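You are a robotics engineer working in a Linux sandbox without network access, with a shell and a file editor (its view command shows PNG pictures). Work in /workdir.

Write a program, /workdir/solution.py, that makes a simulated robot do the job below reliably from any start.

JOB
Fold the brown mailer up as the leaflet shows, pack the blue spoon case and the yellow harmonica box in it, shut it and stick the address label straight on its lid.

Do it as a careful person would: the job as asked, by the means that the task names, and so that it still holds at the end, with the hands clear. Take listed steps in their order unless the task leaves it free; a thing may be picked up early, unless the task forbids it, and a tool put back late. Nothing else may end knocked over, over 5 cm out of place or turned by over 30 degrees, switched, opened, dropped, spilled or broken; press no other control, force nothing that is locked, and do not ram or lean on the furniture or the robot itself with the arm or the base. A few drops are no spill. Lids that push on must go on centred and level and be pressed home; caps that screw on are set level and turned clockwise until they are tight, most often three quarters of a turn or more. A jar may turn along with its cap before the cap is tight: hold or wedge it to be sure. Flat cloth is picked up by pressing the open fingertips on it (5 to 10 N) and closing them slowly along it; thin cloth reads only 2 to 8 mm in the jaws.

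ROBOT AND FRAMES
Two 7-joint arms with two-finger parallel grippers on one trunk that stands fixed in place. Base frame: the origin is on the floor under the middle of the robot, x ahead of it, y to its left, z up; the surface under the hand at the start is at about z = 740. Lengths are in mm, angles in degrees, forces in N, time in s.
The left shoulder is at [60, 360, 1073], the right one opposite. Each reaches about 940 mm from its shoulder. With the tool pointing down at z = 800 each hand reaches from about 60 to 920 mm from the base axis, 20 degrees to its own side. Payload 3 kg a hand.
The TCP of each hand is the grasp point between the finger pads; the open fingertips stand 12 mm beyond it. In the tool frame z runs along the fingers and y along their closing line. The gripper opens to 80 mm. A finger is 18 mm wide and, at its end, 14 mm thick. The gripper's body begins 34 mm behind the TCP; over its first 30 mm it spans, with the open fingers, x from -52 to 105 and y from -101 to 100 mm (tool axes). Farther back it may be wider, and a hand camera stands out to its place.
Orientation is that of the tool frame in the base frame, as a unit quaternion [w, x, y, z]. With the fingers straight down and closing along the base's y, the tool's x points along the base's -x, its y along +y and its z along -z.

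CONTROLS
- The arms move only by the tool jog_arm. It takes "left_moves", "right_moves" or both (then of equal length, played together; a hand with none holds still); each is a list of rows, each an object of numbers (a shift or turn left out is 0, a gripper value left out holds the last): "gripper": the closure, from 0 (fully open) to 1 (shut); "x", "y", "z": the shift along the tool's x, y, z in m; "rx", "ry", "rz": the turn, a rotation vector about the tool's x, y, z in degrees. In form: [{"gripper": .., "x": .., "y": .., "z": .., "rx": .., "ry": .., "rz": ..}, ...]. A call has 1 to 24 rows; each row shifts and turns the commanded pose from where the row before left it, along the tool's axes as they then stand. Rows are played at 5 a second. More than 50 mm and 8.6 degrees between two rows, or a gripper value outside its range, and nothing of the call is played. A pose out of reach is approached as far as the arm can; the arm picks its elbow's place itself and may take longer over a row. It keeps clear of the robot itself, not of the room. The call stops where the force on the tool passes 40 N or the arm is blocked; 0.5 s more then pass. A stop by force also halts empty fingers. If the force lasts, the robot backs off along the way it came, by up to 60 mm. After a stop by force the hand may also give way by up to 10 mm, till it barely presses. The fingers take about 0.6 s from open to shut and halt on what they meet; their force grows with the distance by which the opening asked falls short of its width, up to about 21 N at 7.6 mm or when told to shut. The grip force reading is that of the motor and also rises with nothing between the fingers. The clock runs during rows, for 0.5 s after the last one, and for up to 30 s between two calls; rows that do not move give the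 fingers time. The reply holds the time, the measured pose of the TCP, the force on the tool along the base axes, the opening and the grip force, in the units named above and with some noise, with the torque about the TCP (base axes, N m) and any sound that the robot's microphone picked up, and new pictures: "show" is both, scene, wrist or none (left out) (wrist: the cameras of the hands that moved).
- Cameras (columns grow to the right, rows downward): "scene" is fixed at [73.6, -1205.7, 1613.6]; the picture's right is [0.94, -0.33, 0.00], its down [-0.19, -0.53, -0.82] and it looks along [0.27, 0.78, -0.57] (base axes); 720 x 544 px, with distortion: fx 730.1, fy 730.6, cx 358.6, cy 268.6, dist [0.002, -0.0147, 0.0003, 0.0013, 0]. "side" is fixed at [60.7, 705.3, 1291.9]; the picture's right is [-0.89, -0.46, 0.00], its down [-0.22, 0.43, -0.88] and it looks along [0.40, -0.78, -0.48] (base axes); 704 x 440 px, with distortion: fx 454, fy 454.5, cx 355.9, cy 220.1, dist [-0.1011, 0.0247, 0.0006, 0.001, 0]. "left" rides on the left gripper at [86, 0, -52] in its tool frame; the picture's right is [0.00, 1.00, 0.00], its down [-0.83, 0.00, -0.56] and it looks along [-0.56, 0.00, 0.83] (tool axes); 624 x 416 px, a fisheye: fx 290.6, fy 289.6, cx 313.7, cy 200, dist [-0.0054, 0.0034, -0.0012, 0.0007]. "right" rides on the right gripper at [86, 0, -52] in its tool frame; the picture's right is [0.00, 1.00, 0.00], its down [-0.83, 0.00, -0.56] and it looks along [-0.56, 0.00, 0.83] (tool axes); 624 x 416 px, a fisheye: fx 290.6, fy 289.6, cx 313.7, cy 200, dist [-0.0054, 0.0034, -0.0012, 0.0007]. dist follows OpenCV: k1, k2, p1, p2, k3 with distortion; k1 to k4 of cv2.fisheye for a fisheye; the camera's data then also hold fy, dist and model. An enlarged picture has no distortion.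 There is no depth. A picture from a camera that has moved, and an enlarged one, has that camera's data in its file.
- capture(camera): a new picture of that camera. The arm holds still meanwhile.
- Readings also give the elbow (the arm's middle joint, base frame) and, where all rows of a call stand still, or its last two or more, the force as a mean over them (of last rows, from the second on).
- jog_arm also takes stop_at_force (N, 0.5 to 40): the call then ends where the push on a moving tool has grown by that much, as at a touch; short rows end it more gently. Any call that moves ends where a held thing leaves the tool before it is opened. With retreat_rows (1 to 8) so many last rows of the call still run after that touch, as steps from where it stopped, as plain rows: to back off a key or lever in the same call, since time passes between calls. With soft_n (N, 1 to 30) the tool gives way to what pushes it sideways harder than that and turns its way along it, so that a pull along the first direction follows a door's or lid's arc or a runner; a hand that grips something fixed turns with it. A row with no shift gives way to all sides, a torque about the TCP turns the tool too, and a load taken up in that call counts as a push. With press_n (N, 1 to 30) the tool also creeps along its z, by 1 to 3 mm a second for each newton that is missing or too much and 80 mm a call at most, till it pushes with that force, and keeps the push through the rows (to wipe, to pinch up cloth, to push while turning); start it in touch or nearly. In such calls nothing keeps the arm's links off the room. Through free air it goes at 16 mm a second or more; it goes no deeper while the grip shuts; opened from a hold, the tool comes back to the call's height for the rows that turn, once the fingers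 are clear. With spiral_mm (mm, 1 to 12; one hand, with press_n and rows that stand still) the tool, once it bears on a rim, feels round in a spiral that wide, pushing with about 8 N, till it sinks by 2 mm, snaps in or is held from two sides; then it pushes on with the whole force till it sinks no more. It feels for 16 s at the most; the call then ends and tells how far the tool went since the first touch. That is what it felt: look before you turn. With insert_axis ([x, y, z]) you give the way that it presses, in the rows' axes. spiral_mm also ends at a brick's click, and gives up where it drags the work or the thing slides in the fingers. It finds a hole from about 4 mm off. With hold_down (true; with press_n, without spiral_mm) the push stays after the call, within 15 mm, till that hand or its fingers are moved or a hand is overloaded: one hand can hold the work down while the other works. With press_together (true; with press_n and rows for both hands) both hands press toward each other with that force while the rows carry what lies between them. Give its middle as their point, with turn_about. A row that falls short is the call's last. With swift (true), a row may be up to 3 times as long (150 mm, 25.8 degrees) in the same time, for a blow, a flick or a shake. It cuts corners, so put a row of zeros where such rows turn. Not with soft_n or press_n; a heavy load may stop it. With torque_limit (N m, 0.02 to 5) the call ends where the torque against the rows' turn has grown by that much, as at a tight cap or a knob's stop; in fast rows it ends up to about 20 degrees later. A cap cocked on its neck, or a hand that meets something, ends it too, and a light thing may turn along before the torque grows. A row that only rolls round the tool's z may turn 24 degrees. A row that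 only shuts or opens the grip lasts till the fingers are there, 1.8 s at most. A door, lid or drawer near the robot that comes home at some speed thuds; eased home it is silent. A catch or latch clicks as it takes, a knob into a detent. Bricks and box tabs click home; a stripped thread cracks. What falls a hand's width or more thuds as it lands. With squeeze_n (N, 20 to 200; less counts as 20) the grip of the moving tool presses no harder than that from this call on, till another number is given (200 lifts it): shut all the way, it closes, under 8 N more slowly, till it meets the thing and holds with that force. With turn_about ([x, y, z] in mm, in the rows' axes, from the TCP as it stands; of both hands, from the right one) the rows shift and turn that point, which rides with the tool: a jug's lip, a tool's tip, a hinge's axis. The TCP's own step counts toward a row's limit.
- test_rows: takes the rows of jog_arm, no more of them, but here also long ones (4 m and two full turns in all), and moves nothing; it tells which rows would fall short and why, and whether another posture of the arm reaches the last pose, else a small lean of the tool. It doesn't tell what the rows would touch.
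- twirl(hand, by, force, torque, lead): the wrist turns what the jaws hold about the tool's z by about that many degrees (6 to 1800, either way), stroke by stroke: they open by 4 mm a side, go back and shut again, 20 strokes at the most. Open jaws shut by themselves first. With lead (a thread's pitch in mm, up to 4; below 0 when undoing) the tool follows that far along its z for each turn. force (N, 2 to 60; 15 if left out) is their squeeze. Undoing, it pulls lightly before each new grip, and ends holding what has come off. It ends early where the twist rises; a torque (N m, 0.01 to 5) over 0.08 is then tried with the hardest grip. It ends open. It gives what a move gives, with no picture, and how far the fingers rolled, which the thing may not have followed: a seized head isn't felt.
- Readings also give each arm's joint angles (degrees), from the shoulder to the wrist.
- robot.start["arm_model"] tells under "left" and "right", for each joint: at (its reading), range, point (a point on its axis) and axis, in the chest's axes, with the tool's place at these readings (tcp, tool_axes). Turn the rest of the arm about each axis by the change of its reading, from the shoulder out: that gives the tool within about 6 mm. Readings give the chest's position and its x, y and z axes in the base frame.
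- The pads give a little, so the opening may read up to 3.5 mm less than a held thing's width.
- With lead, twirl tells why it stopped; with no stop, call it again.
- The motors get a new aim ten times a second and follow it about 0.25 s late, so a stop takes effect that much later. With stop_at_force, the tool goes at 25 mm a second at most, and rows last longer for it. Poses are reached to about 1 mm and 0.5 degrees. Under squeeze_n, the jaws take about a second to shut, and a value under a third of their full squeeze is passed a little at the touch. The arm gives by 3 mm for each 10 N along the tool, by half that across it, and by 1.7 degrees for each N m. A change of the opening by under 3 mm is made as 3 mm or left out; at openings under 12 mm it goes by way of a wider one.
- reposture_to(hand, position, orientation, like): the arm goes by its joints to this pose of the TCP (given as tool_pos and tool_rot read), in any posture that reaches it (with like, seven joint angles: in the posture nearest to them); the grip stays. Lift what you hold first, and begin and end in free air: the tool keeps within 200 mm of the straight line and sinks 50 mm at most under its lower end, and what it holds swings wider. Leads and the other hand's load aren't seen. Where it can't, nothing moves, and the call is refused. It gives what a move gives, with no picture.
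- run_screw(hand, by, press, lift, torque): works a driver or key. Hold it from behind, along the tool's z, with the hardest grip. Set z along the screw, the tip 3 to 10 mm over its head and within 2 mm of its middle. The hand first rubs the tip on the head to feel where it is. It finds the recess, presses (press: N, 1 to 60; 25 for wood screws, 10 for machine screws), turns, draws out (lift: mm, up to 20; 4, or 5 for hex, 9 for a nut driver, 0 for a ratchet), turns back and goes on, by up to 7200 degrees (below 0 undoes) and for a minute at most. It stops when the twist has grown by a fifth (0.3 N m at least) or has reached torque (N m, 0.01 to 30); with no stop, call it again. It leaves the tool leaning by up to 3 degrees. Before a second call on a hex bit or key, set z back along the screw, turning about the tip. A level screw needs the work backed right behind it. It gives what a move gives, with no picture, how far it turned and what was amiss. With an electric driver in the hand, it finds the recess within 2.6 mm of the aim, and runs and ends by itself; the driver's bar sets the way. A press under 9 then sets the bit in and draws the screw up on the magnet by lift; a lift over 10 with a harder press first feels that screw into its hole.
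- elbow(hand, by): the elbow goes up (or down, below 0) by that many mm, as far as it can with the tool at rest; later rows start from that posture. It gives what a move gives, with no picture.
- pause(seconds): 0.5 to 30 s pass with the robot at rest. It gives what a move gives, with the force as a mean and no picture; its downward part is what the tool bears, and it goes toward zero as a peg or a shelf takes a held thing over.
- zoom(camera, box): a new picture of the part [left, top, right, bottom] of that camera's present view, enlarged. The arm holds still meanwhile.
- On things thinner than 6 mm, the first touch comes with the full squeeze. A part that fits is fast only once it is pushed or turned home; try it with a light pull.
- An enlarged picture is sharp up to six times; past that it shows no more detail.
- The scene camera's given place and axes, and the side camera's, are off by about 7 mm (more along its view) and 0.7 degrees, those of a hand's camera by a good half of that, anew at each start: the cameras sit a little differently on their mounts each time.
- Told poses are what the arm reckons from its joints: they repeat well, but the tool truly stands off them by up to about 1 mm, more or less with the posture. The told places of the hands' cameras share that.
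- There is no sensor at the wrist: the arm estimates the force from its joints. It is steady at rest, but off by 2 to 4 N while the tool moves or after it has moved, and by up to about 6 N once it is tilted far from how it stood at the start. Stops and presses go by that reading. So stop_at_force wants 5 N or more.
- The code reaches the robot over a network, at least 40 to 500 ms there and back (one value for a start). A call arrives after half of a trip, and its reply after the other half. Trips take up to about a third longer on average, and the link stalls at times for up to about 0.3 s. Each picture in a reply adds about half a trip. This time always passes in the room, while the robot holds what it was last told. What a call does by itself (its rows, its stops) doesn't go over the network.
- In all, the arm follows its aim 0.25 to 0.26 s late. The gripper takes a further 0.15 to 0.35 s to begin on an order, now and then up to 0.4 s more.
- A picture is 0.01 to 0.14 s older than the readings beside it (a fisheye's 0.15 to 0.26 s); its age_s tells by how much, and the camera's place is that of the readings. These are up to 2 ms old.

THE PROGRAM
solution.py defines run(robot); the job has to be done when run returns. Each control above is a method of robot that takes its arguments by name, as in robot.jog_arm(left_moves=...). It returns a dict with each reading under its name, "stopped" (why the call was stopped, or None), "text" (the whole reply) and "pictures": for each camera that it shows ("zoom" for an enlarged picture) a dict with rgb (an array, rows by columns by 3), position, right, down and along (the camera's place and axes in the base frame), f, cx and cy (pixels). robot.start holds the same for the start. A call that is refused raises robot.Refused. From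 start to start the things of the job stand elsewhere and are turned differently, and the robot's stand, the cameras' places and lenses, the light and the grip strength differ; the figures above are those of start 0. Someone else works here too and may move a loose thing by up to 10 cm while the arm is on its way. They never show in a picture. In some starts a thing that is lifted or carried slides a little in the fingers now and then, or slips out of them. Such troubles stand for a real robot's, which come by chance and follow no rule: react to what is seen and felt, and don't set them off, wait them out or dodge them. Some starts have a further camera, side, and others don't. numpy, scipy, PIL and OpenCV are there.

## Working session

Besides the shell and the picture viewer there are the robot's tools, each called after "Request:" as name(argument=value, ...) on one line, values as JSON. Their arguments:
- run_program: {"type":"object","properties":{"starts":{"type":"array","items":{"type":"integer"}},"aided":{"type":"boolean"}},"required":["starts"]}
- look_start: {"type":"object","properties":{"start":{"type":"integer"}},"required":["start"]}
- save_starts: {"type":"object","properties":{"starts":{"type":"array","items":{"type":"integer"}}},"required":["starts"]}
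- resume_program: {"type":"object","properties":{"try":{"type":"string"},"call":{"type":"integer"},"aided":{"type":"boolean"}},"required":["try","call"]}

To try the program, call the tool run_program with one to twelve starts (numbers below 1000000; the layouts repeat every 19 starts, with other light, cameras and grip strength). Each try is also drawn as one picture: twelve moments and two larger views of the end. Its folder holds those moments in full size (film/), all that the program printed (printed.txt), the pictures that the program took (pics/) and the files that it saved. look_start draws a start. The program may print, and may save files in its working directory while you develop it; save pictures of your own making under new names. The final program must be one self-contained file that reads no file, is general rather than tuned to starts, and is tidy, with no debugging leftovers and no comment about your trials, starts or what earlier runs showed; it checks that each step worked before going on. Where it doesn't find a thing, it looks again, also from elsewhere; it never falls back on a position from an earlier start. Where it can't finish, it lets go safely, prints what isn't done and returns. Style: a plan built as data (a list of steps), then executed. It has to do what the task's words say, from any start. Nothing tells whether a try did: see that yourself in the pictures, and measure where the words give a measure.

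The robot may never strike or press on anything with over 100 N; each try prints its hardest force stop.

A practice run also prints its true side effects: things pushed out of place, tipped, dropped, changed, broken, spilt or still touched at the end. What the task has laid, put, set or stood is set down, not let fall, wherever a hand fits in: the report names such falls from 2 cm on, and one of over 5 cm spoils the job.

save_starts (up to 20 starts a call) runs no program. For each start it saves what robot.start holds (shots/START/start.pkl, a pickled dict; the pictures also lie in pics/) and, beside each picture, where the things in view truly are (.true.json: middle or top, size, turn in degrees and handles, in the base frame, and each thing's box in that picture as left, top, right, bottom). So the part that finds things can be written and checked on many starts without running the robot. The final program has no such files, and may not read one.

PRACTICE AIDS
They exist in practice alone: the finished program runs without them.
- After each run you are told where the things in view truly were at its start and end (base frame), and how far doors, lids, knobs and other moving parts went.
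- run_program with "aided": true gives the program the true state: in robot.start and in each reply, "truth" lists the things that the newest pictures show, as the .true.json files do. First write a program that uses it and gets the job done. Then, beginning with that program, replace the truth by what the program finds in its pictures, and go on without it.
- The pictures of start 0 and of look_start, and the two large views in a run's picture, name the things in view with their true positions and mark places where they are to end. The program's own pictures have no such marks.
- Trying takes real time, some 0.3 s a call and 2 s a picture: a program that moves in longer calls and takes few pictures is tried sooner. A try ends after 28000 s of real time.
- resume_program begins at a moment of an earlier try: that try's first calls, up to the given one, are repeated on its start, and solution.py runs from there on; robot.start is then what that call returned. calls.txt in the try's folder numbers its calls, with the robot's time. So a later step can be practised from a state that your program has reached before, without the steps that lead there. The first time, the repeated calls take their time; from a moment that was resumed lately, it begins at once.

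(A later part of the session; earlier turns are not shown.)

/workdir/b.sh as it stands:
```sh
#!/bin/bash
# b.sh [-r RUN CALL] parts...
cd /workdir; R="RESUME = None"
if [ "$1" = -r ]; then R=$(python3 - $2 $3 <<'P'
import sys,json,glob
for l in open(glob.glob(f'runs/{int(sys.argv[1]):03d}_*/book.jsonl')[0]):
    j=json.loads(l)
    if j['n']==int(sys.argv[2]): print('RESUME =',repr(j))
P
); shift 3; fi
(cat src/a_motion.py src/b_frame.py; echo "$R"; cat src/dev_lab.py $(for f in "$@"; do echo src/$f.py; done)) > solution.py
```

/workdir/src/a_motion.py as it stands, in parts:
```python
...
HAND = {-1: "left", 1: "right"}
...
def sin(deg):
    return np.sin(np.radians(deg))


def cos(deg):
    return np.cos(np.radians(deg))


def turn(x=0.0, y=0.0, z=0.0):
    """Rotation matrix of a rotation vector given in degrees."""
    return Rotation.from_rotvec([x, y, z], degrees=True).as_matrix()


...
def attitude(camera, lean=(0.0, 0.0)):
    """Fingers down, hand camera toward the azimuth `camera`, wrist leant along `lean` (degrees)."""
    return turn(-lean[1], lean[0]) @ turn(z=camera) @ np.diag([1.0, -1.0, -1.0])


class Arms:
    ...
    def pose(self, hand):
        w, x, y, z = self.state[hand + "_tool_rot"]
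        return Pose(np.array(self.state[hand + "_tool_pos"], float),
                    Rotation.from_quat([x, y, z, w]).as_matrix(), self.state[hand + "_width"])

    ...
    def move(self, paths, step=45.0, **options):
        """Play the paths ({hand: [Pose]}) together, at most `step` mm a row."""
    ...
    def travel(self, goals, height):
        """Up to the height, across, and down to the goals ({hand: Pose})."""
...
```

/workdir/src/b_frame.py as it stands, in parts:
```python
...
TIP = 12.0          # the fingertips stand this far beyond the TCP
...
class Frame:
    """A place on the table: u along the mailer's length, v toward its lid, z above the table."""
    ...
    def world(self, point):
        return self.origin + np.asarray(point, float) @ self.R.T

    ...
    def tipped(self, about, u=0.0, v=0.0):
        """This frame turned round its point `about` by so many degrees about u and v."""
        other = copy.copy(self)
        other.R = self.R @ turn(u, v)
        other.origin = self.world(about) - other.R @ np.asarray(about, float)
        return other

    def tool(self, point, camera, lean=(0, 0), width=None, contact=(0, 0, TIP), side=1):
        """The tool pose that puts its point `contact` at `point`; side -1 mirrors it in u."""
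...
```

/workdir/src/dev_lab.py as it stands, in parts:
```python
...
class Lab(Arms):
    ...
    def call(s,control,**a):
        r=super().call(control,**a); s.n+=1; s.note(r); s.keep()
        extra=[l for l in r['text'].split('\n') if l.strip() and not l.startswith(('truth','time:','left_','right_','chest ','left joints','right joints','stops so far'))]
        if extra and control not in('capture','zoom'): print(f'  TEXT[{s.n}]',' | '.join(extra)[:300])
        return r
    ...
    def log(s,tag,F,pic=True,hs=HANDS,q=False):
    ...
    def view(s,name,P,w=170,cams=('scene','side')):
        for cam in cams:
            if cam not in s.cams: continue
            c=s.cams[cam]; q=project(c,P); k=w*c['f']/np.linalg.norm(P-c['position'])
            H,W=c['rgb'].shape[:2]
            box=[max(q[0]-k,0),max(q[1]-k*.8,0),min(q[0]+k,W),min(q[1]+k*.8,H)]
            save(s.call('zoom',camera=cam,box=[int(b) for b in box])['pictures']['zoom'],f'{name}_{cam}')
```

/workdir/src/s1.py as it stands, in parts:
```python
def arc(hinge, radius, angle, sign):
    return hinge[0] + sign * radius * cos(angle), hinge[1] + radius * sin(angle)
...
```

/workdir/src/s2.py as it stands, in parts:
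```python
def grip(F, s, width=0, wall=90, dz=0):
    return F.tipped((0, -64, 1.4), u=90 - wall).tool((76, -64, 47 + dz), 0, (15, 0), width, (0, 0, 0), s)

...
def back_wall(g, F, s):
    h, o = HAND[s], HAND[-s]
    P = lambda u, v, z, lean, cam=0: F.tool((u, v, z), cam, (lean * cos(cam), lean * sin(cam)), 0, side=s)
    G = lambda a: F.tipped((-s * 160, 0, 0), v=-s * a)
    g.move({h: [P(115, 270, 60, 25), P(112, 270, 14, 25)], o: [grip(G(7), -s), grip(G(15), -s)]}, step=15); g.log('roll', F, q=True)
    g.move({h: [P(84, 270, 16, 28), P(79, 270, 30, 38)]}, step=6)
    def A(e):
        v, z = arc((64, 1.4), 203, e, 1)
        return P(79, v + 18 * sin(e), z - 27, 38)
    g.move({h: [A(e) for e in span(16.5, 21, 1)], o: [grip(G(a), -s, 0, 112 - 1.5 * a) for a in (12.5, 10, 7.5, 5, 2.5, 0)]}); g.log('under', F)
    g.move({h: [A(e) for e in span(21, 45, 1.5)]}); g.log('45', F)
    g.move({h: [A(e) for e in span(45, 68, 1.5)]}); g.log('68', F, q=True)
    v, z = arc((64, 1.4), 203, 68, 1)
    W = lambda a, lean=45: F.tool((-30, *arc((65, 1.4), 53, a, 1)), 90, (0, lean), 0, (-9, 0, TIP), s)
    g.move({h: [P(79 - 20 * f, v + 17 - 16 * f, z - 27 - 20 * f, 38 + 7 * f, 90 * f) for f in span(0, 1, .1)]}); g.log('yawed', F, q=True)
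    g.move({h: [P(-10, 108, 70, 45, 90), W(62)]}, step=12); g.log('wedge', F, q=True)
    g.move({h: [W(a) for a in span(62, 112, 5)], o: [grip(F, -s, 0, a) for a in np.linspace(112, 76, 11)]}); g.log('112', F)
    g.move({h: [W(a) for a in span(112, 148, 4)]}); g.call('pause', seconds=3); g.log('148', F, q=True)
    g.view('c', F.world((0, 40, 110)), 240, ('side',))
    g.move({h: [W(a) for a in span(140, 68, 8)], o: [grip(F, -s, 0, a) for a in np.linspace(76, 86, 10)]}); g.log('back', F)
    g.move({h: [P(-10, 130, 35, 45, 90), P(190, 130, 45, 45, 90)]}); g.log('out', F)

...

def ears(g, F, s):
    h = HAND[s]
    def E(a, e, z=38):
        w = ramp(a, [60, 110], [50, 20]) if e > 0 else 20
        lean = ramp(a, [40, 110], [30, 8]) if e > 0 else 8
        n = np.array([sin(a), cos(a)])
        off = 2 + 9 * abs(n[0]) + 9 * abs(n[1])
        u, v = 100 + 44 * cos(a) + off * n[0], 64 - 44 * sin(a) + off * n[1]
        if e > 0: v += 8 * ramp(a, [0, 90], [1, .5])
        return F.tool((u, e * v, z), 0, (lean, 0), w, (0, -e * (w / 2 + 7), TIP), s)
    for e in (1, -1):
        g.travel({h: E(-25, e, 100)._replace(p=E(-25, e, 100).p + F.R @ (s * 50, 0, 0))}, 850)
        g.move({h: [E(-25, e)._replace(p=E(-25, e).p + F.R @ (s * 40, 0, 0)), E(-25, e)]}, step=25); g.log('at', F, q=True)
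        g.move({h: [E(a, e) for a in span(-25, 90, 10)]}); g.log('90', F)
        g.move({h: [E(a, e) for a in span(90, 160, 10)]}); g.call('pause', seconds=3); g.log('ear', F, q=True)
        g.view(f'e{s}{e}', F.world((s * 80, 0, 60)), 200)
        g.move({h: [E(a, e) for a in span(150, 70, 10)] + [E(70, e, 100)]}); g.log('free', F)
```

View /tmp/v.png

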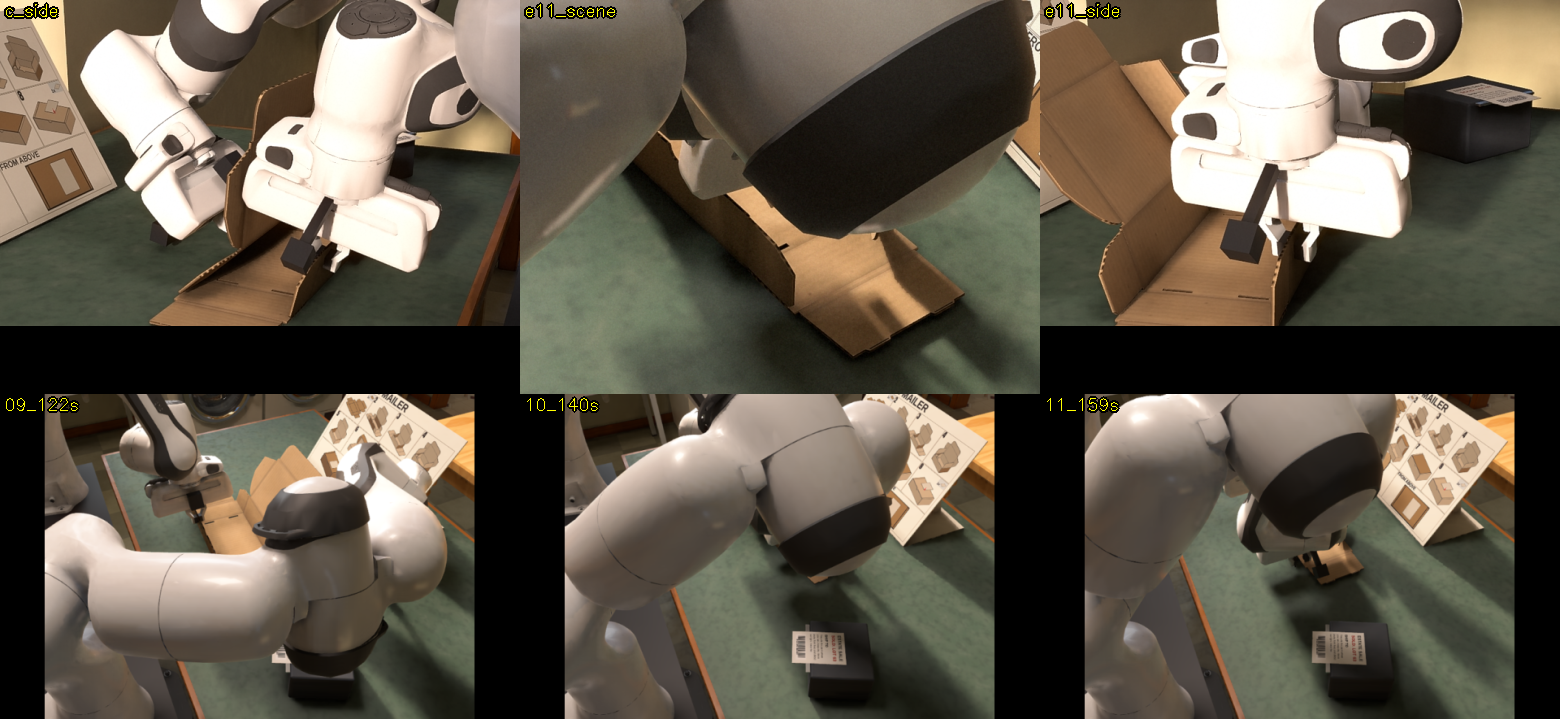

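```bash
cd /workdir && cat > dev/geo.py <<'E'
"""offline model of the mailer and the hand: clearances and sketches"""
import sys; sys.path.insert(0,'/workdir/dev')
exec(open('/workdir/src/a_motion.py').read()); exec(open('/workdir/src/b_frame.py').read())
from scipy.spatial import ConvexHull
np.set_printoptions(precision=1, suppress=True, linewidth=170)
def rect(a,b,c,d): return [(a,c),(b,c),(b,d),(a,d)]
PAN={'base':(None,None,rect(-103,103,-64,64)),
 'fw':('base',('v',-64,-1),rect(-100,100,-122.5,-64)),'bw':('base',('v',64,1),rect(-100,100,64,123)),
 'lid':('bw',('v',123,1),rect(-92,92,123,247.7)),
 'tuck':('lid',('v',247.7,1),[(-88,247.7),(88,247.7),(88,278),(82,294),(66,300),(-66,300),(-82,294),(-88,278)])}
for n,s in (('r',1),('l',-1)):
    m=lambda P,t=1:[(s*a,t*b) for a,b in P]
    ear=[(100,66),(160,66),(160,105),(136,121),(100,121)]
    PAN[n+'fe']=('fw',('u',100*s,s),m(ear,-1)); PAN[n+'be']=('bw',('u',100*s,s),m(ear))
    PAN[n+'ow']=('base',('u',103.3*s,s),m(rect(103.3,162.3,-66,66))); PAN[n+'top']=(n+'ow',('u',162.3*s,s),m(rect(162.3,169.1,-61,61)))
    PAN[n+'iw']=(n+'top',('u',169.1*s,s),m([(169.1,-61),(226,-59),(226,-45),(229.5,-45),(229.5,-22),(226,-22),(226,22),(229.5,22),(229.5,45),(226,45),(226,59),(169.1,61)]))
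    PAN[n+'wing']=('lid',('u',92*s,s),m([(92,241),(142,223),(142,182),(137,170),(126,150),(112,133),(92,126)]))
def fill(P,st=3):
    P=np.array(P,float); g=np.stack(np.meshgrid(np.arange(P[:,0].min(),P[:,0].max(),st),np.arange(P[:,1].min(),P[:,1].max(),st)),-1).reshape(-1,2)
    g=[p for p in g if cv2.pointPolygonTest(P.astype(np.float32),(float(p[0]),float(p[1])),False)>=0]
    e=[a+(b-a)*t for a,b in zip(P,np.roll(P,-1,0)) for t in np.linspace(0,1,int(np.linalg.norm(b-a)/2)+2)]
    return np.c_[np.array(g+e),np.full(len(g)+len(e),1.4)]
PTS={k:fill(v[2]) for k,v in PAN.items()}
def frames(ang,B=None):
    T={'base':(np.eye(3),np.zeros(3)) if B is None else B}
    for k,(par,h,_) in PAN.items():
        if par is None: continue
        a=ang.get(k,0)*h[2]; R=turn(x=a) if h[0]=='v' else turn(y=-a); o=np.array([0,h[1],1.4] if h[0]=='v' else [h[1],0,1.4])
        Rp,tp=T[par]; T[k]=(Rp@R,tp+Rp@(o-R@o))
    return T
def cloud(ang,B=None):
    T=frames(ang,B); return {k:PTS[k]@T[k][0].T+T[k][1] for k in PAN}
def parts(w):
    box=lambda rows:np.array([(x,y,z) for z,xs,ys in rows for x in xs for y in ys],float)
    ring=lambda c,r,zs:np.array([(c[0]+r*cos(a),c[1]+r*sin(a),z) for a in range(0,360,30) for z in zs])
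    P={}
    for n,s in (('f+',1),('f-',-1)):
        P[n]=box([(12,(-9,9),(s*w/2,s*(w/2+14))),(-18,(-10,10),(s*w/2,s*(w/2+26))),(-34,(-10.5,10.5),(s*w/2,s*(w/2+26)))])
    P['body']=box([(-34,(-20,20),(-100,100)),(-60,(-25,25),(-102,102)),(-88,(-32,32),(-102,102)),(-100,(-32,32),(-95,95))])
    c=np.array([(x,y,z) for x in(-16,16) for y in(-16,16) for z in (-16,16)])@turn(y=-34).T+[88,0,-55]
    P['cam']=c; P['arm']=box([(-62,(78,92),(-7,7)),(-105,(28,42),(-7,7))])
    P['l7']=ring((0,0),45,(-100,-160)); P['bump']=ring((50,0),26,(-110,-140)); P['l6']=ring((0,0),50,(-160,-270))
    return P
_H={}
def hulls(w):
    w=round(w)
    if w not in _H: _H[w]={k:(v,ConvexHull(v).equations) for k,v in parts(w).items()}
    return _H[w]
F0=Frame(0,0,0); F0.origin=np.zeros(3)
def gaps(pose,ang,B=None,extra={},below=8):
    out=[]; C={**cloud(ang,B),**extra}
    for n,(V,E) in hulls(pose.width).items():
        z=(V@pose.R.T+pose.p)[:,2].min()
        if z<below: out.append((round(z),n,'table'))
        for k,P in C.items():
            d=((P-pose.p)@pose.R@E[:,:3].T+E[:,3]).max(1).min()-1.4
            if d<below: out.append((round(d),n,k))
    return sorted(out)
def say(tag,*a,**k): print(tag,' '.join(f'{n}/{p}:{d}' for d,n,p in gaps(*a,**k)))
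def sketch(states,out='/tmp/v.png',views=((0,90),(0,0),(90,0)),s=.8,ctr=(0,30,70),size=330):
    rows=[]
    for poses,ang,B in states:
        r=[]
        for az,el in views:
            V=turn(z=az)@turn(x=-el); im=np.full((size,size,3),255,np.uint8)
            pr=lambda P:(((P-ctr)@V)[:,[0,2]]*[s,-s]+size/2).astype(np.int32)
            T=frames(ang,B)
            cv2.polylines(im,[pr(np.array([(-300,-300,0),(300,-300,0),(300,300,0),(-300,300,0)]))],True,(0,160,0))
            for k in PAN: cv2.polylines(im,[pr(np.c_[np.array(PAN[k][2]),np.full(len(PAN[k][2]),1.4)]@T[k][0].T+T[k][1])],True,(20,90,170),1,cv2.LINE_AA)
            for p in poses:
                for n,v in parts(p.width).items(): cv2.polylines(im,[cv2.convexHull(pr(v@p.R.T+p.p))],True,(200,0,0) if n[0]=='f' else (90,90,90),1,cv2.LINE_AA)
            cv2.rectangle(im,(0,0),(size-1,size-1),(0,0,0)); r.append(im)
        rows.append(np.vstack(r))
    cv2.imwrite(out,np.hstack(rows))
ramp=np.interp
E
cat > /tmp/g1.py <<'E'
exec(open('/workdir/dev/geo.py').read())
def lean_to(az,l): return (l*cos(az),l*sin(az))
def against(F,point,normal,cam,lean,reach,w=0,side=1):
    R=attitude(cam,lean); n=R.T@normal
    V=np.array([(x,y*(w/2+14+.4*h),12-h) for x in(-9,9) for y in(-1,1) for h in (0,reach)])
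    c=np.array([0,0,12.]); off=((c-V)@n).max()+1.4
    return F.tool(np.asarray(point)+normal*off,cam,lean,w,side=side)
for wall,lid in((70,-19),(60,-19)):
  print('wall',wall)
  for a in range(-20,165,20):
    T=frames({'bw':wall,'rbe':a})['rbe']
    p=T[0]@[100+ramp(a,[0,90],[46,38]),64+ramp(a,[0,100],[24,32]),1.4]+T[1]; n=-T[0][:,2]
    az=ramp(a,[0,160],[-35,-70]); l=ramp(a,[0,60,130],[25,20,8])
    P=against(F0,p,n,az,lean_to(az,l),22)
    say(f'{a} {P.p.round()}',P,{'fw':90,'bw':wall,'lid':lid,'rbe':a},below=12)
print('front')
for a in range(-20,165,20):
    T=frames({'fw':90,'rfe':a})['rfe']
    p=T[0]@[100+ramp(a,[0,90],[44,40]),-64-30,1.4]+T[1]; n=-T[0][:,2]
    P=against(F0,p,n,0,(10,0),24)
    say(f'{a} {P.p.round()}',P,{'fw':90,'bw':70,'lid':-19,'rbe':90,'rfe':a},below=12)
E
python3 /tmp/g1.py
```

```text
wall 70
-20 [136. 113.  19.] f+/rbe:-10 body/rbe:0 body/rwing:1 f-/rbe:2 f+/table:4 f-/table:4 cam/riw:5 body/bw:7 cam/table:10 l7/rwing:10
0 [150. 101.  23.] f+/rbe:-10 body/rbe:4 cam/riw:8 f+/table:9 f-/table:9 f-/rbe:12
20 [156.  84.  31.] f+/rbe:-7 body/rbe:11 f+/row:11
40 [155.  66.  40.] f+/rbe:-4
60 [147.  51.  47.] f+/rbe:-1
80 [132.  40.  53.] f+/rbe:0
100 [114.  34.  57.] f+/rbe:0 f-/rbe:8 cam/rfe:11
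120 [96. 35. 57.] f+/rbe:0 f-/rbe:5 cam/rfe:10
140 [80. 41. 55.] f+/rbe:0 f-/rbe:3
160 [68. 53. 51.] f+/rbe:0 f-/rbe:0 f-/bw:6 f+/bw:9 body/rwing:10 f-/lid:11
wall 60
-20 [136. 113.  10.] f+/rbe:-11 f+/table:-5 f-/table:-5 cam/riw:-2 body/rbe:-1 f-/rbe:-1 cam/table:1 body/rwing:8 body/bw:9
0 [150. 103.  16.] f+/rbe:-11 f+/table:1 f-/table:1 cam/riw:2 body/rbe:3 cam/table:7 f-/rbe:8
20 [156.  87.  27.] f+/rbe:-11 f+/row:8 body/rbe:9
40 [156.  72.  38.] f+/rbe:-6
60 [148.  57.  48.] f+/rbe:-2
80 [133.  47.  56.] f+/rbe:0
100 [113.  42.  61.] f+/rbe:0 f-/rbe:7
120 [96. 43. 61.] f+/rbe:0 f-/rbe:5
140 [80. 49. 58.] f+/rbe:0 f-/rbe:3
160 [68. 60. 52.] f+/rbe:0 f-/rbe:0 f-/bw:6 f+/bw:9
front
-20 [ 134. -105.   43.] f-/rfe:1
0 [146. -89.  43.] f-/rfe:0
20 [151. -73.  43.] f-/rfe:0
40 [149. -54.  43.] f-/rfe:1 f+/rfe:10
60 [138. -37.  43.] f-/rfe:0 f+/rfe:5
80 [121. -26.  43.] f-/rfe:0 f+/rfe:2
100 [108. -22.  43.] f+/rfe:0 f-/rfe:2 body/rbe:10
120 [ 97. -21.  43.] f+/rfe:-1 f-/rfe:6 body/rbe:8 body/rwing:10 body/lid:12
140 [ 86. -21.  43.] f+/rfe:-1 body/rbe:6 body/rwing:10 body/lid:11 f-/rfe:11
160 [ 73. -27.  43.] f+/rfe:-1 body/rbe:4 f+/fw:10 body/fw:12
```

```bash
cd /workdir && cat >> dev/geo.py <<'E'
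def gap_to(pose,P,names=('f+','f-')):
    H=hulls(pose.width); L=(P-pose.p)@pose.R
    return min((L@H[n][1][:,:3].T+H[n][1][:,3]).max(1).min() for n in names)-1.4
def contact(panel,at,ang,cam,lean,w=0,B=None,tip=(0,0,TIP),sign=-1):
    """tip centre so that the fingers just touch the panel from its outside, near its point `at`"""
    T=frames(ang,B)[panel]; p=T[0]@[*at,1.4]+T[1]; n=sign*T[0][:,2]; P=PTS[panel]@T[0].T+T[1]
    d=60.
    for i in range(60):
        pose=F0.tool(p+n*d,cam,lean,w,tip); g=gap_to(pose,P)
        if g<.1: break
        d-=max(g*.8,.1)
    return p+n*d,pose
E
cat > /tmp/g1.py <<'E'
exec(open('/workdir/dev/geo.py').read())
for a in range(-20,175,20):
    ang={'fw':90,'bw':70,'lid':-19,'rbe':a}
    az=ramp(a,[20,80,160],[-10,-40,-70]); l=(ramp(a,[20,80,140],[25,15,5]),ramp(a,[20,80],[8,0]))
    p,P=contact('rbe',(100+ramp(a,[0,80],[44,38]),64+ramp(a,[0,120],[30,26])),ang,az,l)
    say(f'{a} {p.round()} {az:.0f} {np.round(l)}',P,ang,below=14)
    say('      60:',P,{**ang,'bw':60},below=5);    say('      80:',P,{**ang,'bw':80},below=5)
print('front')
for a in range(-20,175,20):
    ang={'fw':90,'bw':70,'lid':-19,'rbe':90,'rfe':a}
    az=ramp(a,[20,140],[0,0])
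    p,P=contact('rfe',(100+ramp(a,[0,90],[44,40]),-64-34),ang,az,(10,0))
    say(f'{a} {p.round()}',P,ang,below=14)
E
python3 /tmp/g1.py
```

```text
-20 [129. 121.  13.] -10 [25.  8.] body/rwing:-7 l7/rwing:-6 f+/rbe:0 f-/table:6 f+/table:9 f+/rwing:11 body/rbe:12 cam/table:13
      60: body/rwing:-6 f+/rbe:-4 l7/rwing:4
      80: body/rwing:-8 l7/rwing:0
0 [144. 102.  20.] -10 [25.  8.] f+/rbe:0 body/rwing:10 l7/rwing:10 f-/table:13
      60: f+/rbe:-7
      80: 
20 [149.  83.  26.] -10 [25.  8.] f+/rbe:0
      60: f+/rbe:-6
      80: 
40 [147.  66.  31.] -20 [22.  5.] f+/rbe:0 f-/rbe:14
      60: f+/rbe:-5
      80: f+/rbe:5
60 [139.  52.  36.] -30 [18.  3.] f+/rbe:0 f-/rbe:11
      60: f+/rbe:-3
      80: f+/rbe:4
80 [126.  41.  39.] -40 [15.  0.] f+/rbe:0 f-/rbe:8
      60: f+/rbe:-1
      80: f+/rbe:1
100 [110.  35.  40.] -48 [12.  0.] f+/rbe:0 f-/rbe:5
      60: f+/rbe:1
      80: f+/rbe:-1
120 [94. 35. 40.] -55 [8. 0.] f+/rbe:0 f-/rbe:3
      60: f+/rbe:2
      80: f+/rbe:-2 f-/rbe:2
140 [79. 41. 38.] -62 [5. 0.] f+/rbe:0 f-/rbe:2 body/rwing:12 f-/bw:13
      60: f+/rbe:2 f-/rbe:5
      80: f+/rbe:-3 body/rwing:-1 f-/rbe:-1
160 [68. 52. 34.] -70 [5. 0.] f+/rbe:0 f-/rbe:0 body/rwing:4 f-/bw:6 f+/bw:9 body/lid:11 f-/lid:12 f-/rwing:13
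      60: f+/rbe:3 f-/rbe:4
      80: body/rwing:-8 f+/rbe:-4 f-/rbe:-4 body/lid:1 f-/bw:2 f-/lid:2 f-/rwing:4
front
-20 [ 133. -103.   35.] f-/rfe:0
0 [144. -88.  35.] f-/rfe:0
20 [148. -71.  35.] f-/rfe:0 f+/rfe:14
40 [146. -53.  35.] f-/rfe:0 f+/rfe:9
60 [136. -37.  35.] f-/rfe:0 f+/rfe:5
80 [120. -26.  35.] f-/rfe:0 f+/rfe:2 f+/fw:13
100 [106. -22.  35.] f+/rfe:0 f-/rfe:2 body/rwing:13
120 [ 96. -20.  35.] f+/rfe:0 f-/rfe:6 body/rwing:11 body/lid:13 body/rbe:13
140 [ 84. -21.  35.] f+/rfe:0 body/rbe:10 body/rwing:11 f-/rfe:11 body/lid:13
160 [ 71. -27.  35.] f+/rfe:0 body/rbe:8 f+/fw:9
```

```bash
cd /workdir && cat > /tmp/g1.py <<'E'
exec(open('/workdir/dev/geo.py').read())
S=[]
for rho,th,bend,r,az,l in [(16,-2,0,224,0,38),(12,14,12,220,0,38),(6,30,20,215,0,38),(0,46,22,211,0,38),(0,60,26,209,-25,33),(0,75,30,209,-55,28),(0,90,35,209,-90,25)]:
    G=F0.tipped((-103,0,0),v=-rho); B=(G.R,G.origin)
    ang={'fw':90,'bw':70,'lid':-19,'rbe':90,'rfe':90,'lbe':90,'lfe':90,'low':rho,'row':th,'rtop':bend*.54,'riw':bend*.46}
    p,P=contact('riw',(r,-10),ang,az,(l,0),B=B)
    T=frames(ang,B)['riw']
    say(f'{rho} {th} {p.round()} end {(T[0]@[226,0,1.4]+T[1]).round()}',P,ang,B,below=20)
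    S.append(([P],ang,B))
S=S[::2]
for I,O,th,inn in [((72,78),(117,46),88,150),((60,62),(107,38),89,180),((65,40),(106,32),90,210),((78,27),(106,27),90,240),((93,24),(105,24),90,270)]:
    I,O=np.array(I,float),np.array(O,float); d=O-I; m=(I+O)/2
    P=F0.tool((m[0],-10,m[1]),-90,(np.degrees(np.arctan2(-d[1],d[0])),0),np.hypot(*d))
    ang.update(row=th,rtop=(inn-th)/2,riw=(inn-th)/2); say(inn,P,ang,below=15)
    if inn in(150,210): S.append(([P],dict(ang),None))
sketch(S,views=((0,0),(0,90)),ctr=(130,0,90),s=.8,size=280)
E
python3 /tmp/g1.py
```

```text
16 -2 [216. -10.  70.] end [214.   0.  88.] f+/riw:0 f-/riw:2
12 14 [206. -10.  94.] end [202.   0. 109.] f+/riw:0 f-/riw:1
6 30 [189. -10.  95.] end [186.   0. 110.] f+/riw:0 f-/riw:0
0 46 [173. -10.  85.] end [169.   0. 102.] f+/riw:0 f-/riw:0
0 60 [151. -10.  98.] end [139.   0. 116.] f+/riw:0 f-/riw:3
0 75 [122. -10. 107.] end [104.   0. 120.] f+/riw:0 f-/riw:5
0 90 [ 85. -10. 104.] end [ 68.   0. 113.] f+/riw:0 f-/riw:5
150 f+/riw:-6 f-/row:8 f-/rfe:11 f-/rbe:14
180 f+/riw:-3 f-/row:1 f-/rfe:4 f-/rbe:10 f-/rtop:11
210 f+/riw:-3 f-/row:1 f-/rfe:4 f-/rtop:7 f-/rbe:8 f-/riw:13
240 f+/riw:-2 f-/row:1 f-/rtop:1 f-/rfe:5 f-/rbe:8 f-/riw:8 body/riw:9 body/rtop:9 body/row:11 body/rbe:13 body/rfe:13
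270 f-/row:0 f-/rtop:0 f+/riw:2 f+/rtop:2 f-/rfe:4 f+/rfe:6 f-/riw:7 body/riw:8 body/row:8 body/rtop:8 f+/rbe:8 f-/rbe:8 f+/row:9 body/rfe:10 body/rbe:12
```

View /tmp/v.png

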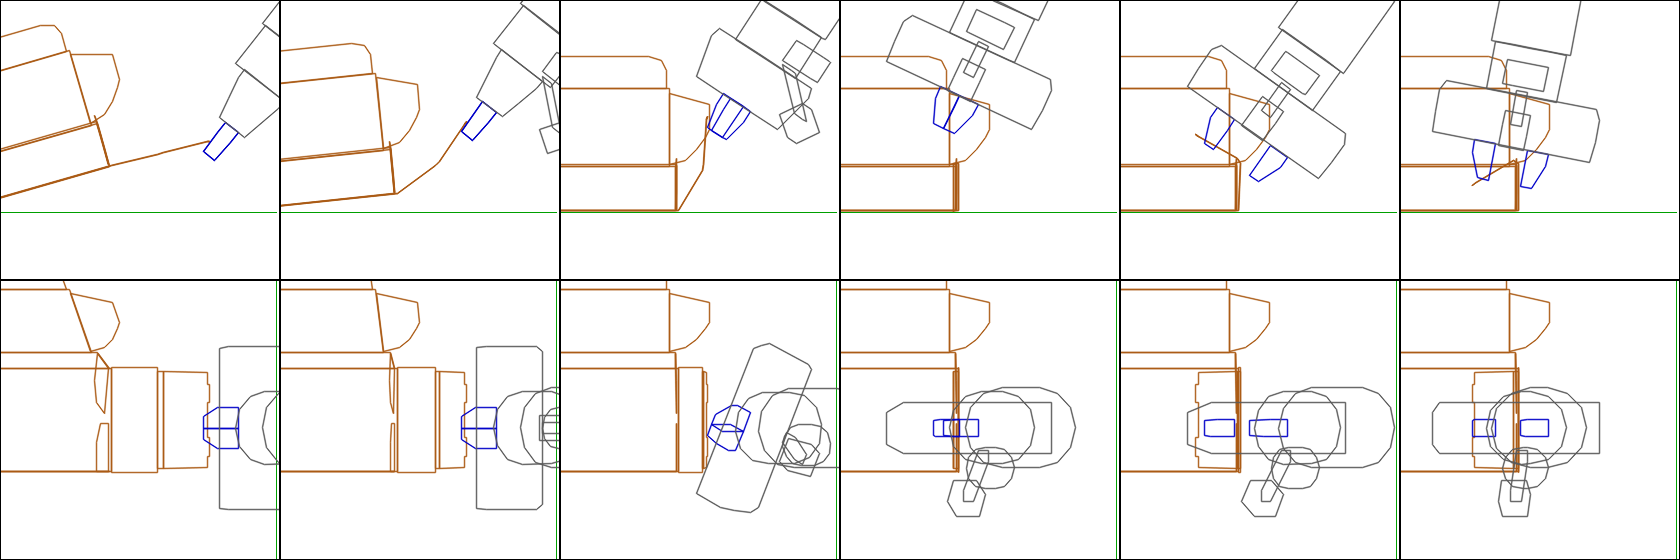

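```bash
cd /workdir && python3 - <<'E'
s=open('/workdir/src/s2.py').read()
s=s[:s.index('def ears(')]
s=s.replace("def grip(F, s, width=0, wall=90, dz=0):","LEAN = [0]\ndef grip(F, s, width=0, wall=90, dz=0):").replace("0, (15, 0), width","0, (LEAN[0], 0), width")
s=s.replace("W = lambda a, lean=45: F.tool((-30, *arc((65, 1.4), 53, a, 1)), 90, (0, lean)","W = lambda a: F.tool((-30, *arc((65, 1.4), 53, a, 1)), 90, (0, ramp(a, [90, 140], [45, 28]))")
open('/workdir/src/s2.py','w').write(s)
E
cat > src/s3.py <<'E'
BACK_EAR = [(190, 108, 70, -10, 25, 8), (190, 108, 22, -10, 25, 8), (148, 108, 22, -10, 25, 8), (149, 83, 26, -10, 25, 8), (147, 66, 31, -20, 22, 5),
            (139, 52, 35, -30, 18, 3), (126, 41, 37, -40, 15, 0), (110, 35, 37, -48, 12, 0), (94, 35, 37, -58, 8, 0),
            (79, 41, 36, -70, 5, 0), (68, 54, 34, -80, 5, 0), (68, 58, 33, -80, 5, 0)]
FRONT_EAR = [(u, v, z, 0, 10, 0) for u, v, z in [(146, -99, 80), (146, -99, 35), (148, -71, 35), (146, -53, 35), (136, -37, 35), (120, -26, 35),
            (106, -22, 35), (96, -20, 35), (84, -21, 35), (71, -27, 35), (68, -31, 35)]]

def ears(g, F, s):
    h = HAND[s]
    for name, way, off in (('back', BACK_EAR, 6), ('front', FRONT_EAR, 5)):
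        P = [F.tool((u, v, z), cam, lean, 0, side=s) for u, v, z, cam, *lean in way]
        g.travel({h: P[0]}, 850); g.call('elbow', hand=h, by=200)
        g.move({h: P[1:off + 2]}, step=12); g.log('90', F, q=True)
        g.move({h: P[off + 2:]}, step=8); g.call('pause', seconds=3); g.log(name, F, q=True)
        g.move({h: P[:off - 1:-1] + [P[off]._replace(p=P[off].p + F.R @ (s * 20, 0, 60))]}); g.log('free', F)

def side(g, F, s):
    h, o = HAND[s], HAND[-s]
    G = lambda a: grip(F.tipped((-s * 103, 0, 0), v=-s * a), -s)
    P = lambda u, z, cam, lean, w=0: F.tool((u, -10, z), cam, (lean, 0), w, (0, w / 2, TIP), s)
    g.travel({h: P(270, 100, 0, 38)}, 860); g.call('elbow', hand=h, by=200)
    g.move({h: [P(270, 80, 0, 38), P(260, 55, 0, 38)], o: [G(9), G(18)]}, step=12); g.log('rolled', F, q=True)
    g.move({h: [P(212, 55, 0, 38), P(214, 70, 0, 38)]}, step=10)
    g.move({h: [P(206, 94, 0, 38), P(189, 95, 0, 38), P(173, 85, 0, 38)], o: [G(12), G(6), G(0)]}, step=4); g.log('scooped', F)
    g.view(f'a{s}', F.world((s * 120, 0, 60)), 170)
    g.move({h: [P(151, 98, -25, 33), P(122, 107, -55, 28), P(85, 104, -90, 25)]}, step=5); g.log('up', F, q=True)
    g.move({h: [P(83, 100, -90, 27, 25), P(80, 96, -90, 30, 55)]}, step=5); g.log('open', F)
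    g.move({h: [P(73, 85, -90, 30, 55), P(62, 65, -90, 27, 55)]}, step=4); g.log('180', F)
    g.view(f'b{s}', F.world((s * 90, 0, 60)), 150)
    g.move({h: [P(63, 54, -90, 20, 50), P(66, 43, -90, 13, 44)]}, step=3); g.log('210', F)
    g.move({h: [P(72, 35, -90, 6, 36), P(79, 29, -90, 0, 28)]}, step=3); g.log('240', F)
    g.view(f'c{s}', F.world((s * 90, 0, 40)), 150)
    g.move({h: [P(85, 26, -90, 0, 22), P(91, 25, -90, 0, 16)]}, step=2); g.log('260', F)
    g.move({h: [P(99.5, 25, -90, 0, 0)]}); g.call('pause', seconds=1); g.log('shut', F)
    g.move({h: [P(84.5, 25, -90, 0, 30)]}); g.move({h: [P(84.5, 110, -90, 0, 30)]}); g.log('done', F)
    g.view(f'd{s}', F.world((s * 90, 0, 40)), 150)
E
cat > src/t5.py <<'E'
def run(robot):
    g = Lab(robot); F = Frame(520, 0, -90); LEAN[0] = 15
    ears(g, F, 1); side(g, F, 1)
E
./b.sh -r 43 71 s1 s2 s3 t5
```

```text
(no output)
```

Request:
resume_program(try="043_start10", call=71, aided=true)

```text
start 10: the program crashed; ended at 181 s after 27 calls; force stops 1, the hardest at 40 N; side effects: sold label feed is still touched; sold box front is still touched; picture: runs/044_start10/film.png
truly, at the start (base frame, mm): brown mailer middle [423.0, 22.0, 741.0], turned -108.0 degrees; blue spoon case middle [384.0, 392.0, 756.0], turned -146.0 degrees; brown mailer inside top [426.0, 20.0, 743.0], turned -108.0 degrees; yellow harmonica box middle [429.0, 317.0, 757.0], turned -153.0 degrees; address label middle [398.0, -409.0, 815.0], turned -118.0 degrees; sold tray middle [406.0, 354.0, 745.0], turned -149.0 degrees; mailer leaflet middle [856.0, -1.0, 873.0], turned -94.0 degrees; brown mailer tuck flap middle [683.0, -63.0, 741.0], turned to -0.0 degrees (shut 90.0, open 0.0); brown mailer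 right lid wing middle [566.0, -144.0, 741.0], turned to 0.0 degrees (shut 90.0, open 0.0); brown mailer left inner wall middle [484.0, 210.0, 741.0], turned to 0.0 degrees (shut 90.0, open 0.0); brown mailer lid middle [599.0, -35.0, 741.0], turned to 0.0 degrees (shut 90.0, open 0.0); brown mailer left wall top middle [474.0, 179.0, 741.0], turned to 0.0 degrees (shut 90.0, open 0.0); brown mailer left outer wall middle [463.0, 148.0, 741.0], turned to 0.0 degrees (shut 90.0, open 0.0); brown mailer left front ear middle [374.0, 172.0, 741.0], turned to -0.0 degrees (shut 90.0, open 0.0); brown mailer right back ear middle [471.0, -129.0, 741.0], turned to 0.0 degrees (shut 90.0, open 0.0); brown mailer back wall middle [512.0, -7.0, 741.0], turned to -0.0 degrees (shut 90.0, open 0.0)
truly, at the end (base frame, mm): brown mailer middle [519.0, 3.0, 749.0], turned -90.0 degrees; blue spoon case middle [384.0, 392.0, 756.0], turned -146.0 degrees; brown mailer inside top [523.0, 3.0, 750.0], turned -90.0 degrees; yellow harmonica box middle [429.0, 317.0, 757.0], turned -153.0 degrees; address label middle [398.0, -409.0, 815.0], turned -118.0 degrees; brown mailer left front ear middle [455.0, 133.0, 772.0], turned to -0.9 degrees (shut 90.0, open 0.0); brown mailer front wall middle [455.0, 5.0, 780.0], turned to 88.1 degrees (shut 90.0, open 0.0); brown mailer left outer wall middle [519.0, 136.0, 743.0], turned to 1.9 degrees (shut 90.0, open 0.0); brown mailer right inner wall middle [519.0, -195.0, 759.0], turned to -0.0 degrees (shut 90.0, open 0.0); brown mailer left wall top middle [519.0, 169.0, 743.0], turned to 1.2 degrees (shut 90.0, open 0.0); brown mailer right wall top middle [519.0, -162.0, 757.0], turned to 0.3 degrees (shut 90.0, open 0.0); brown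 mailer left inner wall middle [520.0, 201.0, 744.0], turned to 1.1 degrees (shut 90.0, open 0.0); brown mailer left back ear middle [597.0, 133.0, 766.0], turned to -1.0 degrees (shut 90.0, open 0.0); brown mailer back wall middle [598.0, 5.0, 774.0], turned to 62.4 degrees (shut 90.0, open 0.0); brown mailer right outer wall middle [519.0, -129.0, 755.0], turned to -0.2 degrees (shut 90.0, open 0.0); label feeder middle [430.0, -426.0, 777.0], turned -118.0 degrees
truly, parts that move: brown mailer tuck flap turns from 90 (shut) to 0 (open) degrees: -0 at the start, -0 to 4.5 on the way, 1.1 at the end; brown mailer right lid wing turns from 90 (shut) to 0 (open) degrees: 0 at the start, -6.8 to 1.4 on the way, 1.4 at the end; brown mailer left inner wall turns from 90 (shut) to 0 (open) degrees: 0 at the start, 0 to 4.6 on the way, 1.1 at the end; brown mailer lid turns from 90 (shut) to 0 (open) degrees: 0 at the start, -41.6 to 23.6 on the way, -19.1 at the end; brown mailer left wall top turns from 90 (shut) to 0 (open) degrees: 0 at the start, 0 to 5 on the way, 1.2 at the end; brown mailer left outer wall turns from 90 (shut) to 0 (open) degrees: 0 at the start, 0 to 2.2 on the way, 1.9 at the end; brown mailer left front ear turns from 90 (shut) to 0 (open) degrees: -0 at the start, -11.5 to -0 on the way, -0.9 at the end; brown mailer right back ear turns from 90 (shut) to 0 (open) degrees: 0 at the start, -3.5 to 164.3 on the way, 96.3 at the end
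  TEXT[73] right hand out of reach, approached as far as the arm can: row 1
[76] 90    L[-76.3 -67.1 48. ] F[-1 -1 2] w3 q[72  27 -31 137  75  23 -116] R[112.2 35.6 48.6] F[0 2 2] w0 q[25 29  2 127 30 21 -43] box[0 -1 2] -90 0 rlwin=1 rbear=100 bwal=74 fwal=88
[80] back   L[-76.2 -66.9 48. ] F[1 0 1] w3 q[72  27 -31 137  75  23 -116] R[68.5 58.2 44.3] F[0 -2 1] w0 q[15 35 13 118 -7 26 21] box[0 0 2] -89 0 rbear=164 bwal=61
[83] free   L[-76. -67.1 47.9] F[0 -2 0] w3 R[148.5 40.7 107.8] F[0 0 0] w0 box[1 -1 2] -90 0 rbear=96
  TEXT[85] right hand out of reach, approached as far as the arm can: row 1
[88] 90    L[-76.4 -66.8 47.8] F[-1 1 0] w3 q[72  27 -31 137  75  23 -116] R[108.4 -22.5 45.5] F[3 1 1] w0 q[2 27 23 138 -5 13 -62] box[-1 0 2] -89 0 rfear=97
[92] front  L[-76.2 -67.  47.9] F[-1 -1 0] w3 q[71  27 -30 137  75  23 -116] R[70. -31.1 46.4] F[2 2 2] w0 q[8 28 22 136 -6 13 -57] box[1 -1 2] -90 0 bwal=62 rfear=153
[95] free   L[-76.2 -66.8 47.9] F[0 0 0] w3 R[142.5 -26.1 105.5] F[1 0 1] w0 box[0 -1 2] -90 0 rfear=89
  TEXT[97] right hand out of reach, approached as far as the arm can: row 1
  TEXT[98] stopped in row 4 (right hand): the force on the tool passed its limit at 40 N (the readings are from after the stop); the commanded pose is now the measured one
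Traceback (most recent call last):
  File "solution.py", line 359, in run
    ears(g, F, 1); side(g, F, 1)
                   ~~~~^^^^^^^^^
  File "solution.py", line 342, in side
    g.move({h: [P(270, 80, 0, 38), P(260, 55, 0, 38)], o: [G(9), G(18)]}, step=12); g.log('rolled', F, q=True)
    ~~~~~~^^^^^^^^^^^^^^^^^^^^^^^^^^^^^^^^^^^^^^^^^^^^^^^^^^^^^^^^^^^^^^^^^^^^^^^^
  File "solution.py", line 92, in move
    raise Trouble(reply["stopped"] or "an arm fell short of its pose")
<run_path>.Trouble: stopped in row 4 (right hand): the force on the tool passed its limit at 40 N (the readings are from after the stop); the commanded pose is now the measured one
```

```bash
cd /workdir && cat > /tmp/g1.py <<'E'
exec(open('/workdir/dev/geo.py').read())
for rho,th,bend,r,az,l in [(24,-2,0,226,0,25),(21,-2,0,226,0,25),(18,12,10,218,0,25),(12,25,18,211,0,25),(6,37,20,206,0,25),(0,52,23,205,0,25),(0,63,26,207,-30,25),(0,76,30,209,-60,25),(0,90,35,209,-90,25)]:
    G=F0.tipped((-103,0,0),v=-rho); B=(G.R,G.origin)
    ang={'fw':90,'bw':65,'lid':-19,'rbe':90,'rfe':90,'lbe':90,'lfe':90,'low':rho,'row':th,'rtop':bend*.54,'riw':bend*.46}
    p,P=contact('riw',(r,-10),ang,az,(l,0),B=B)
    T=frames(ang,B)['riw']
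    say(f'{rho} {th} {p.round()} end {(T[0]@[226,0,1.4]+T[1]).round()} low',P,ang,B,below=20)
    print('     ',[(n,(V@P.R.T+P.p)[(V@P.R.T+P.p)[:,2].argmin()].round()) for n,V in parts(0).items() if n in('cam','body')])
E
python3 /tmp/g1.py
```

```text
24 -2 [206. -10. 114.] end [199.   0. 131.] low f+/riw:0 f-/riw:3
      [('body', array([243.,  90., 147.])), ('cam', array([308.,   6., 116.]))]
21 -2 [211. -10.  97.] end [205.   0. 115.] low f+/riw:0 f-/riw:3
      [('body', array([249.,  90., 130.])), ('cam', array([314.,   6.,  98.]))]
18 12 [198. -10. 116.] end [193.   0. 135.] low f+/riw:0 f-/riw:2
      [('body', array([236.,  90., 150.])), ('cam', array([301.,   6., 118.]))]
12 25 [186. -10. 111.] end [183.   0. 131.] low f+/riw:0 f-/riw:1
      [('body', array([224.,  90., 144.])), ('cam', array([289.,   6., 112.]))]
6 37 [177. -10.  96.] end [175.   0. 119.] low f+/riw:0 f-/riw:0
      [('body', array([214.,  90., 129.])), ('cam', array([279.,   6.,  98.]))]
0 52 [162. -10.  86.] end [157.   0. 109.] low f+/riw:0 f-/riw:0
      [('body', array([199.,  90., 119.])), ('cam', array([264.,   6.,  88.]))]
0 63 [147. -10.  98.] end [133.   0. 117.] low f+/riw:0 f-/riw:4
      [('body', array([227.,  67., 111.])), ('cam', array([245., -42., 102.]))]
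0 76 [120. -10. 108.] end [102.   0. 120.] low f+/riw:0 f-/riw:6
      [('body', array([227.,  23., 108.])), ('cam', array([193., -82., 123.]))]
0 90 [ 85. -10. 104.] end [ 68.   0. 113.] low f+/riw:0 f-/riw:5
      [('body', array([195.,  10., 104.])), ('cam', array([ 118., -102.,  138.]))]
```

```bash
cd /workdir && python3 - <<'E'
s=open('/workdir/src/s3.py').read()
a=s.index("    g.travel({h: P(270"); b=s.index("    g.move({h: [P(83, 100")
s=s[:a]+"""    g.travel({h: P(255, 110, 0, 25)}, 860)
    g.move({h: [P(255, 100, 0, 25), P(250, 90, 0, 25)], o: [G(12), G(24)]}, step=12); g.log('rolled', F, q=True)
    g.move({h: [P(212, 90, 0, 25), P(205, 108, 0, 25)]}, step=8)
    g.move({h: [P(197, 115, 0, 25), P(186, 111, 0, 25), P(177, 96, 0, 25), P(162, 86, 0, 25)], o: [G(18), G(12), G(6), G(0)]}, step=4); g.log('scooped', F)
    g.view(f'a{s}', F.world((s * 120, 0, 60)), 170)
    g.move({h: [P(147, 98, -30, 25), P(120, 108, -60, 25), P(85, 104, -90, 25)]}, step=5); g.log('up', F, q=True)
"""+s[b:]
open('/workdir/src/s3.py','w').write(s)
s=open('/workdir/src/dev_lab.py').read()
s=s.replace("control not in('capture','zoom')","control not in('capture','zoom','elbow')")
open('/workdir/src/dev_lab.py','w').write(s)
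E
sed -i 's/ears(g, F, 1); side/side/' src/t5.py; ./b.sh -r 44 95 s1 s2 s3 t5
```

```text
(no output)
```

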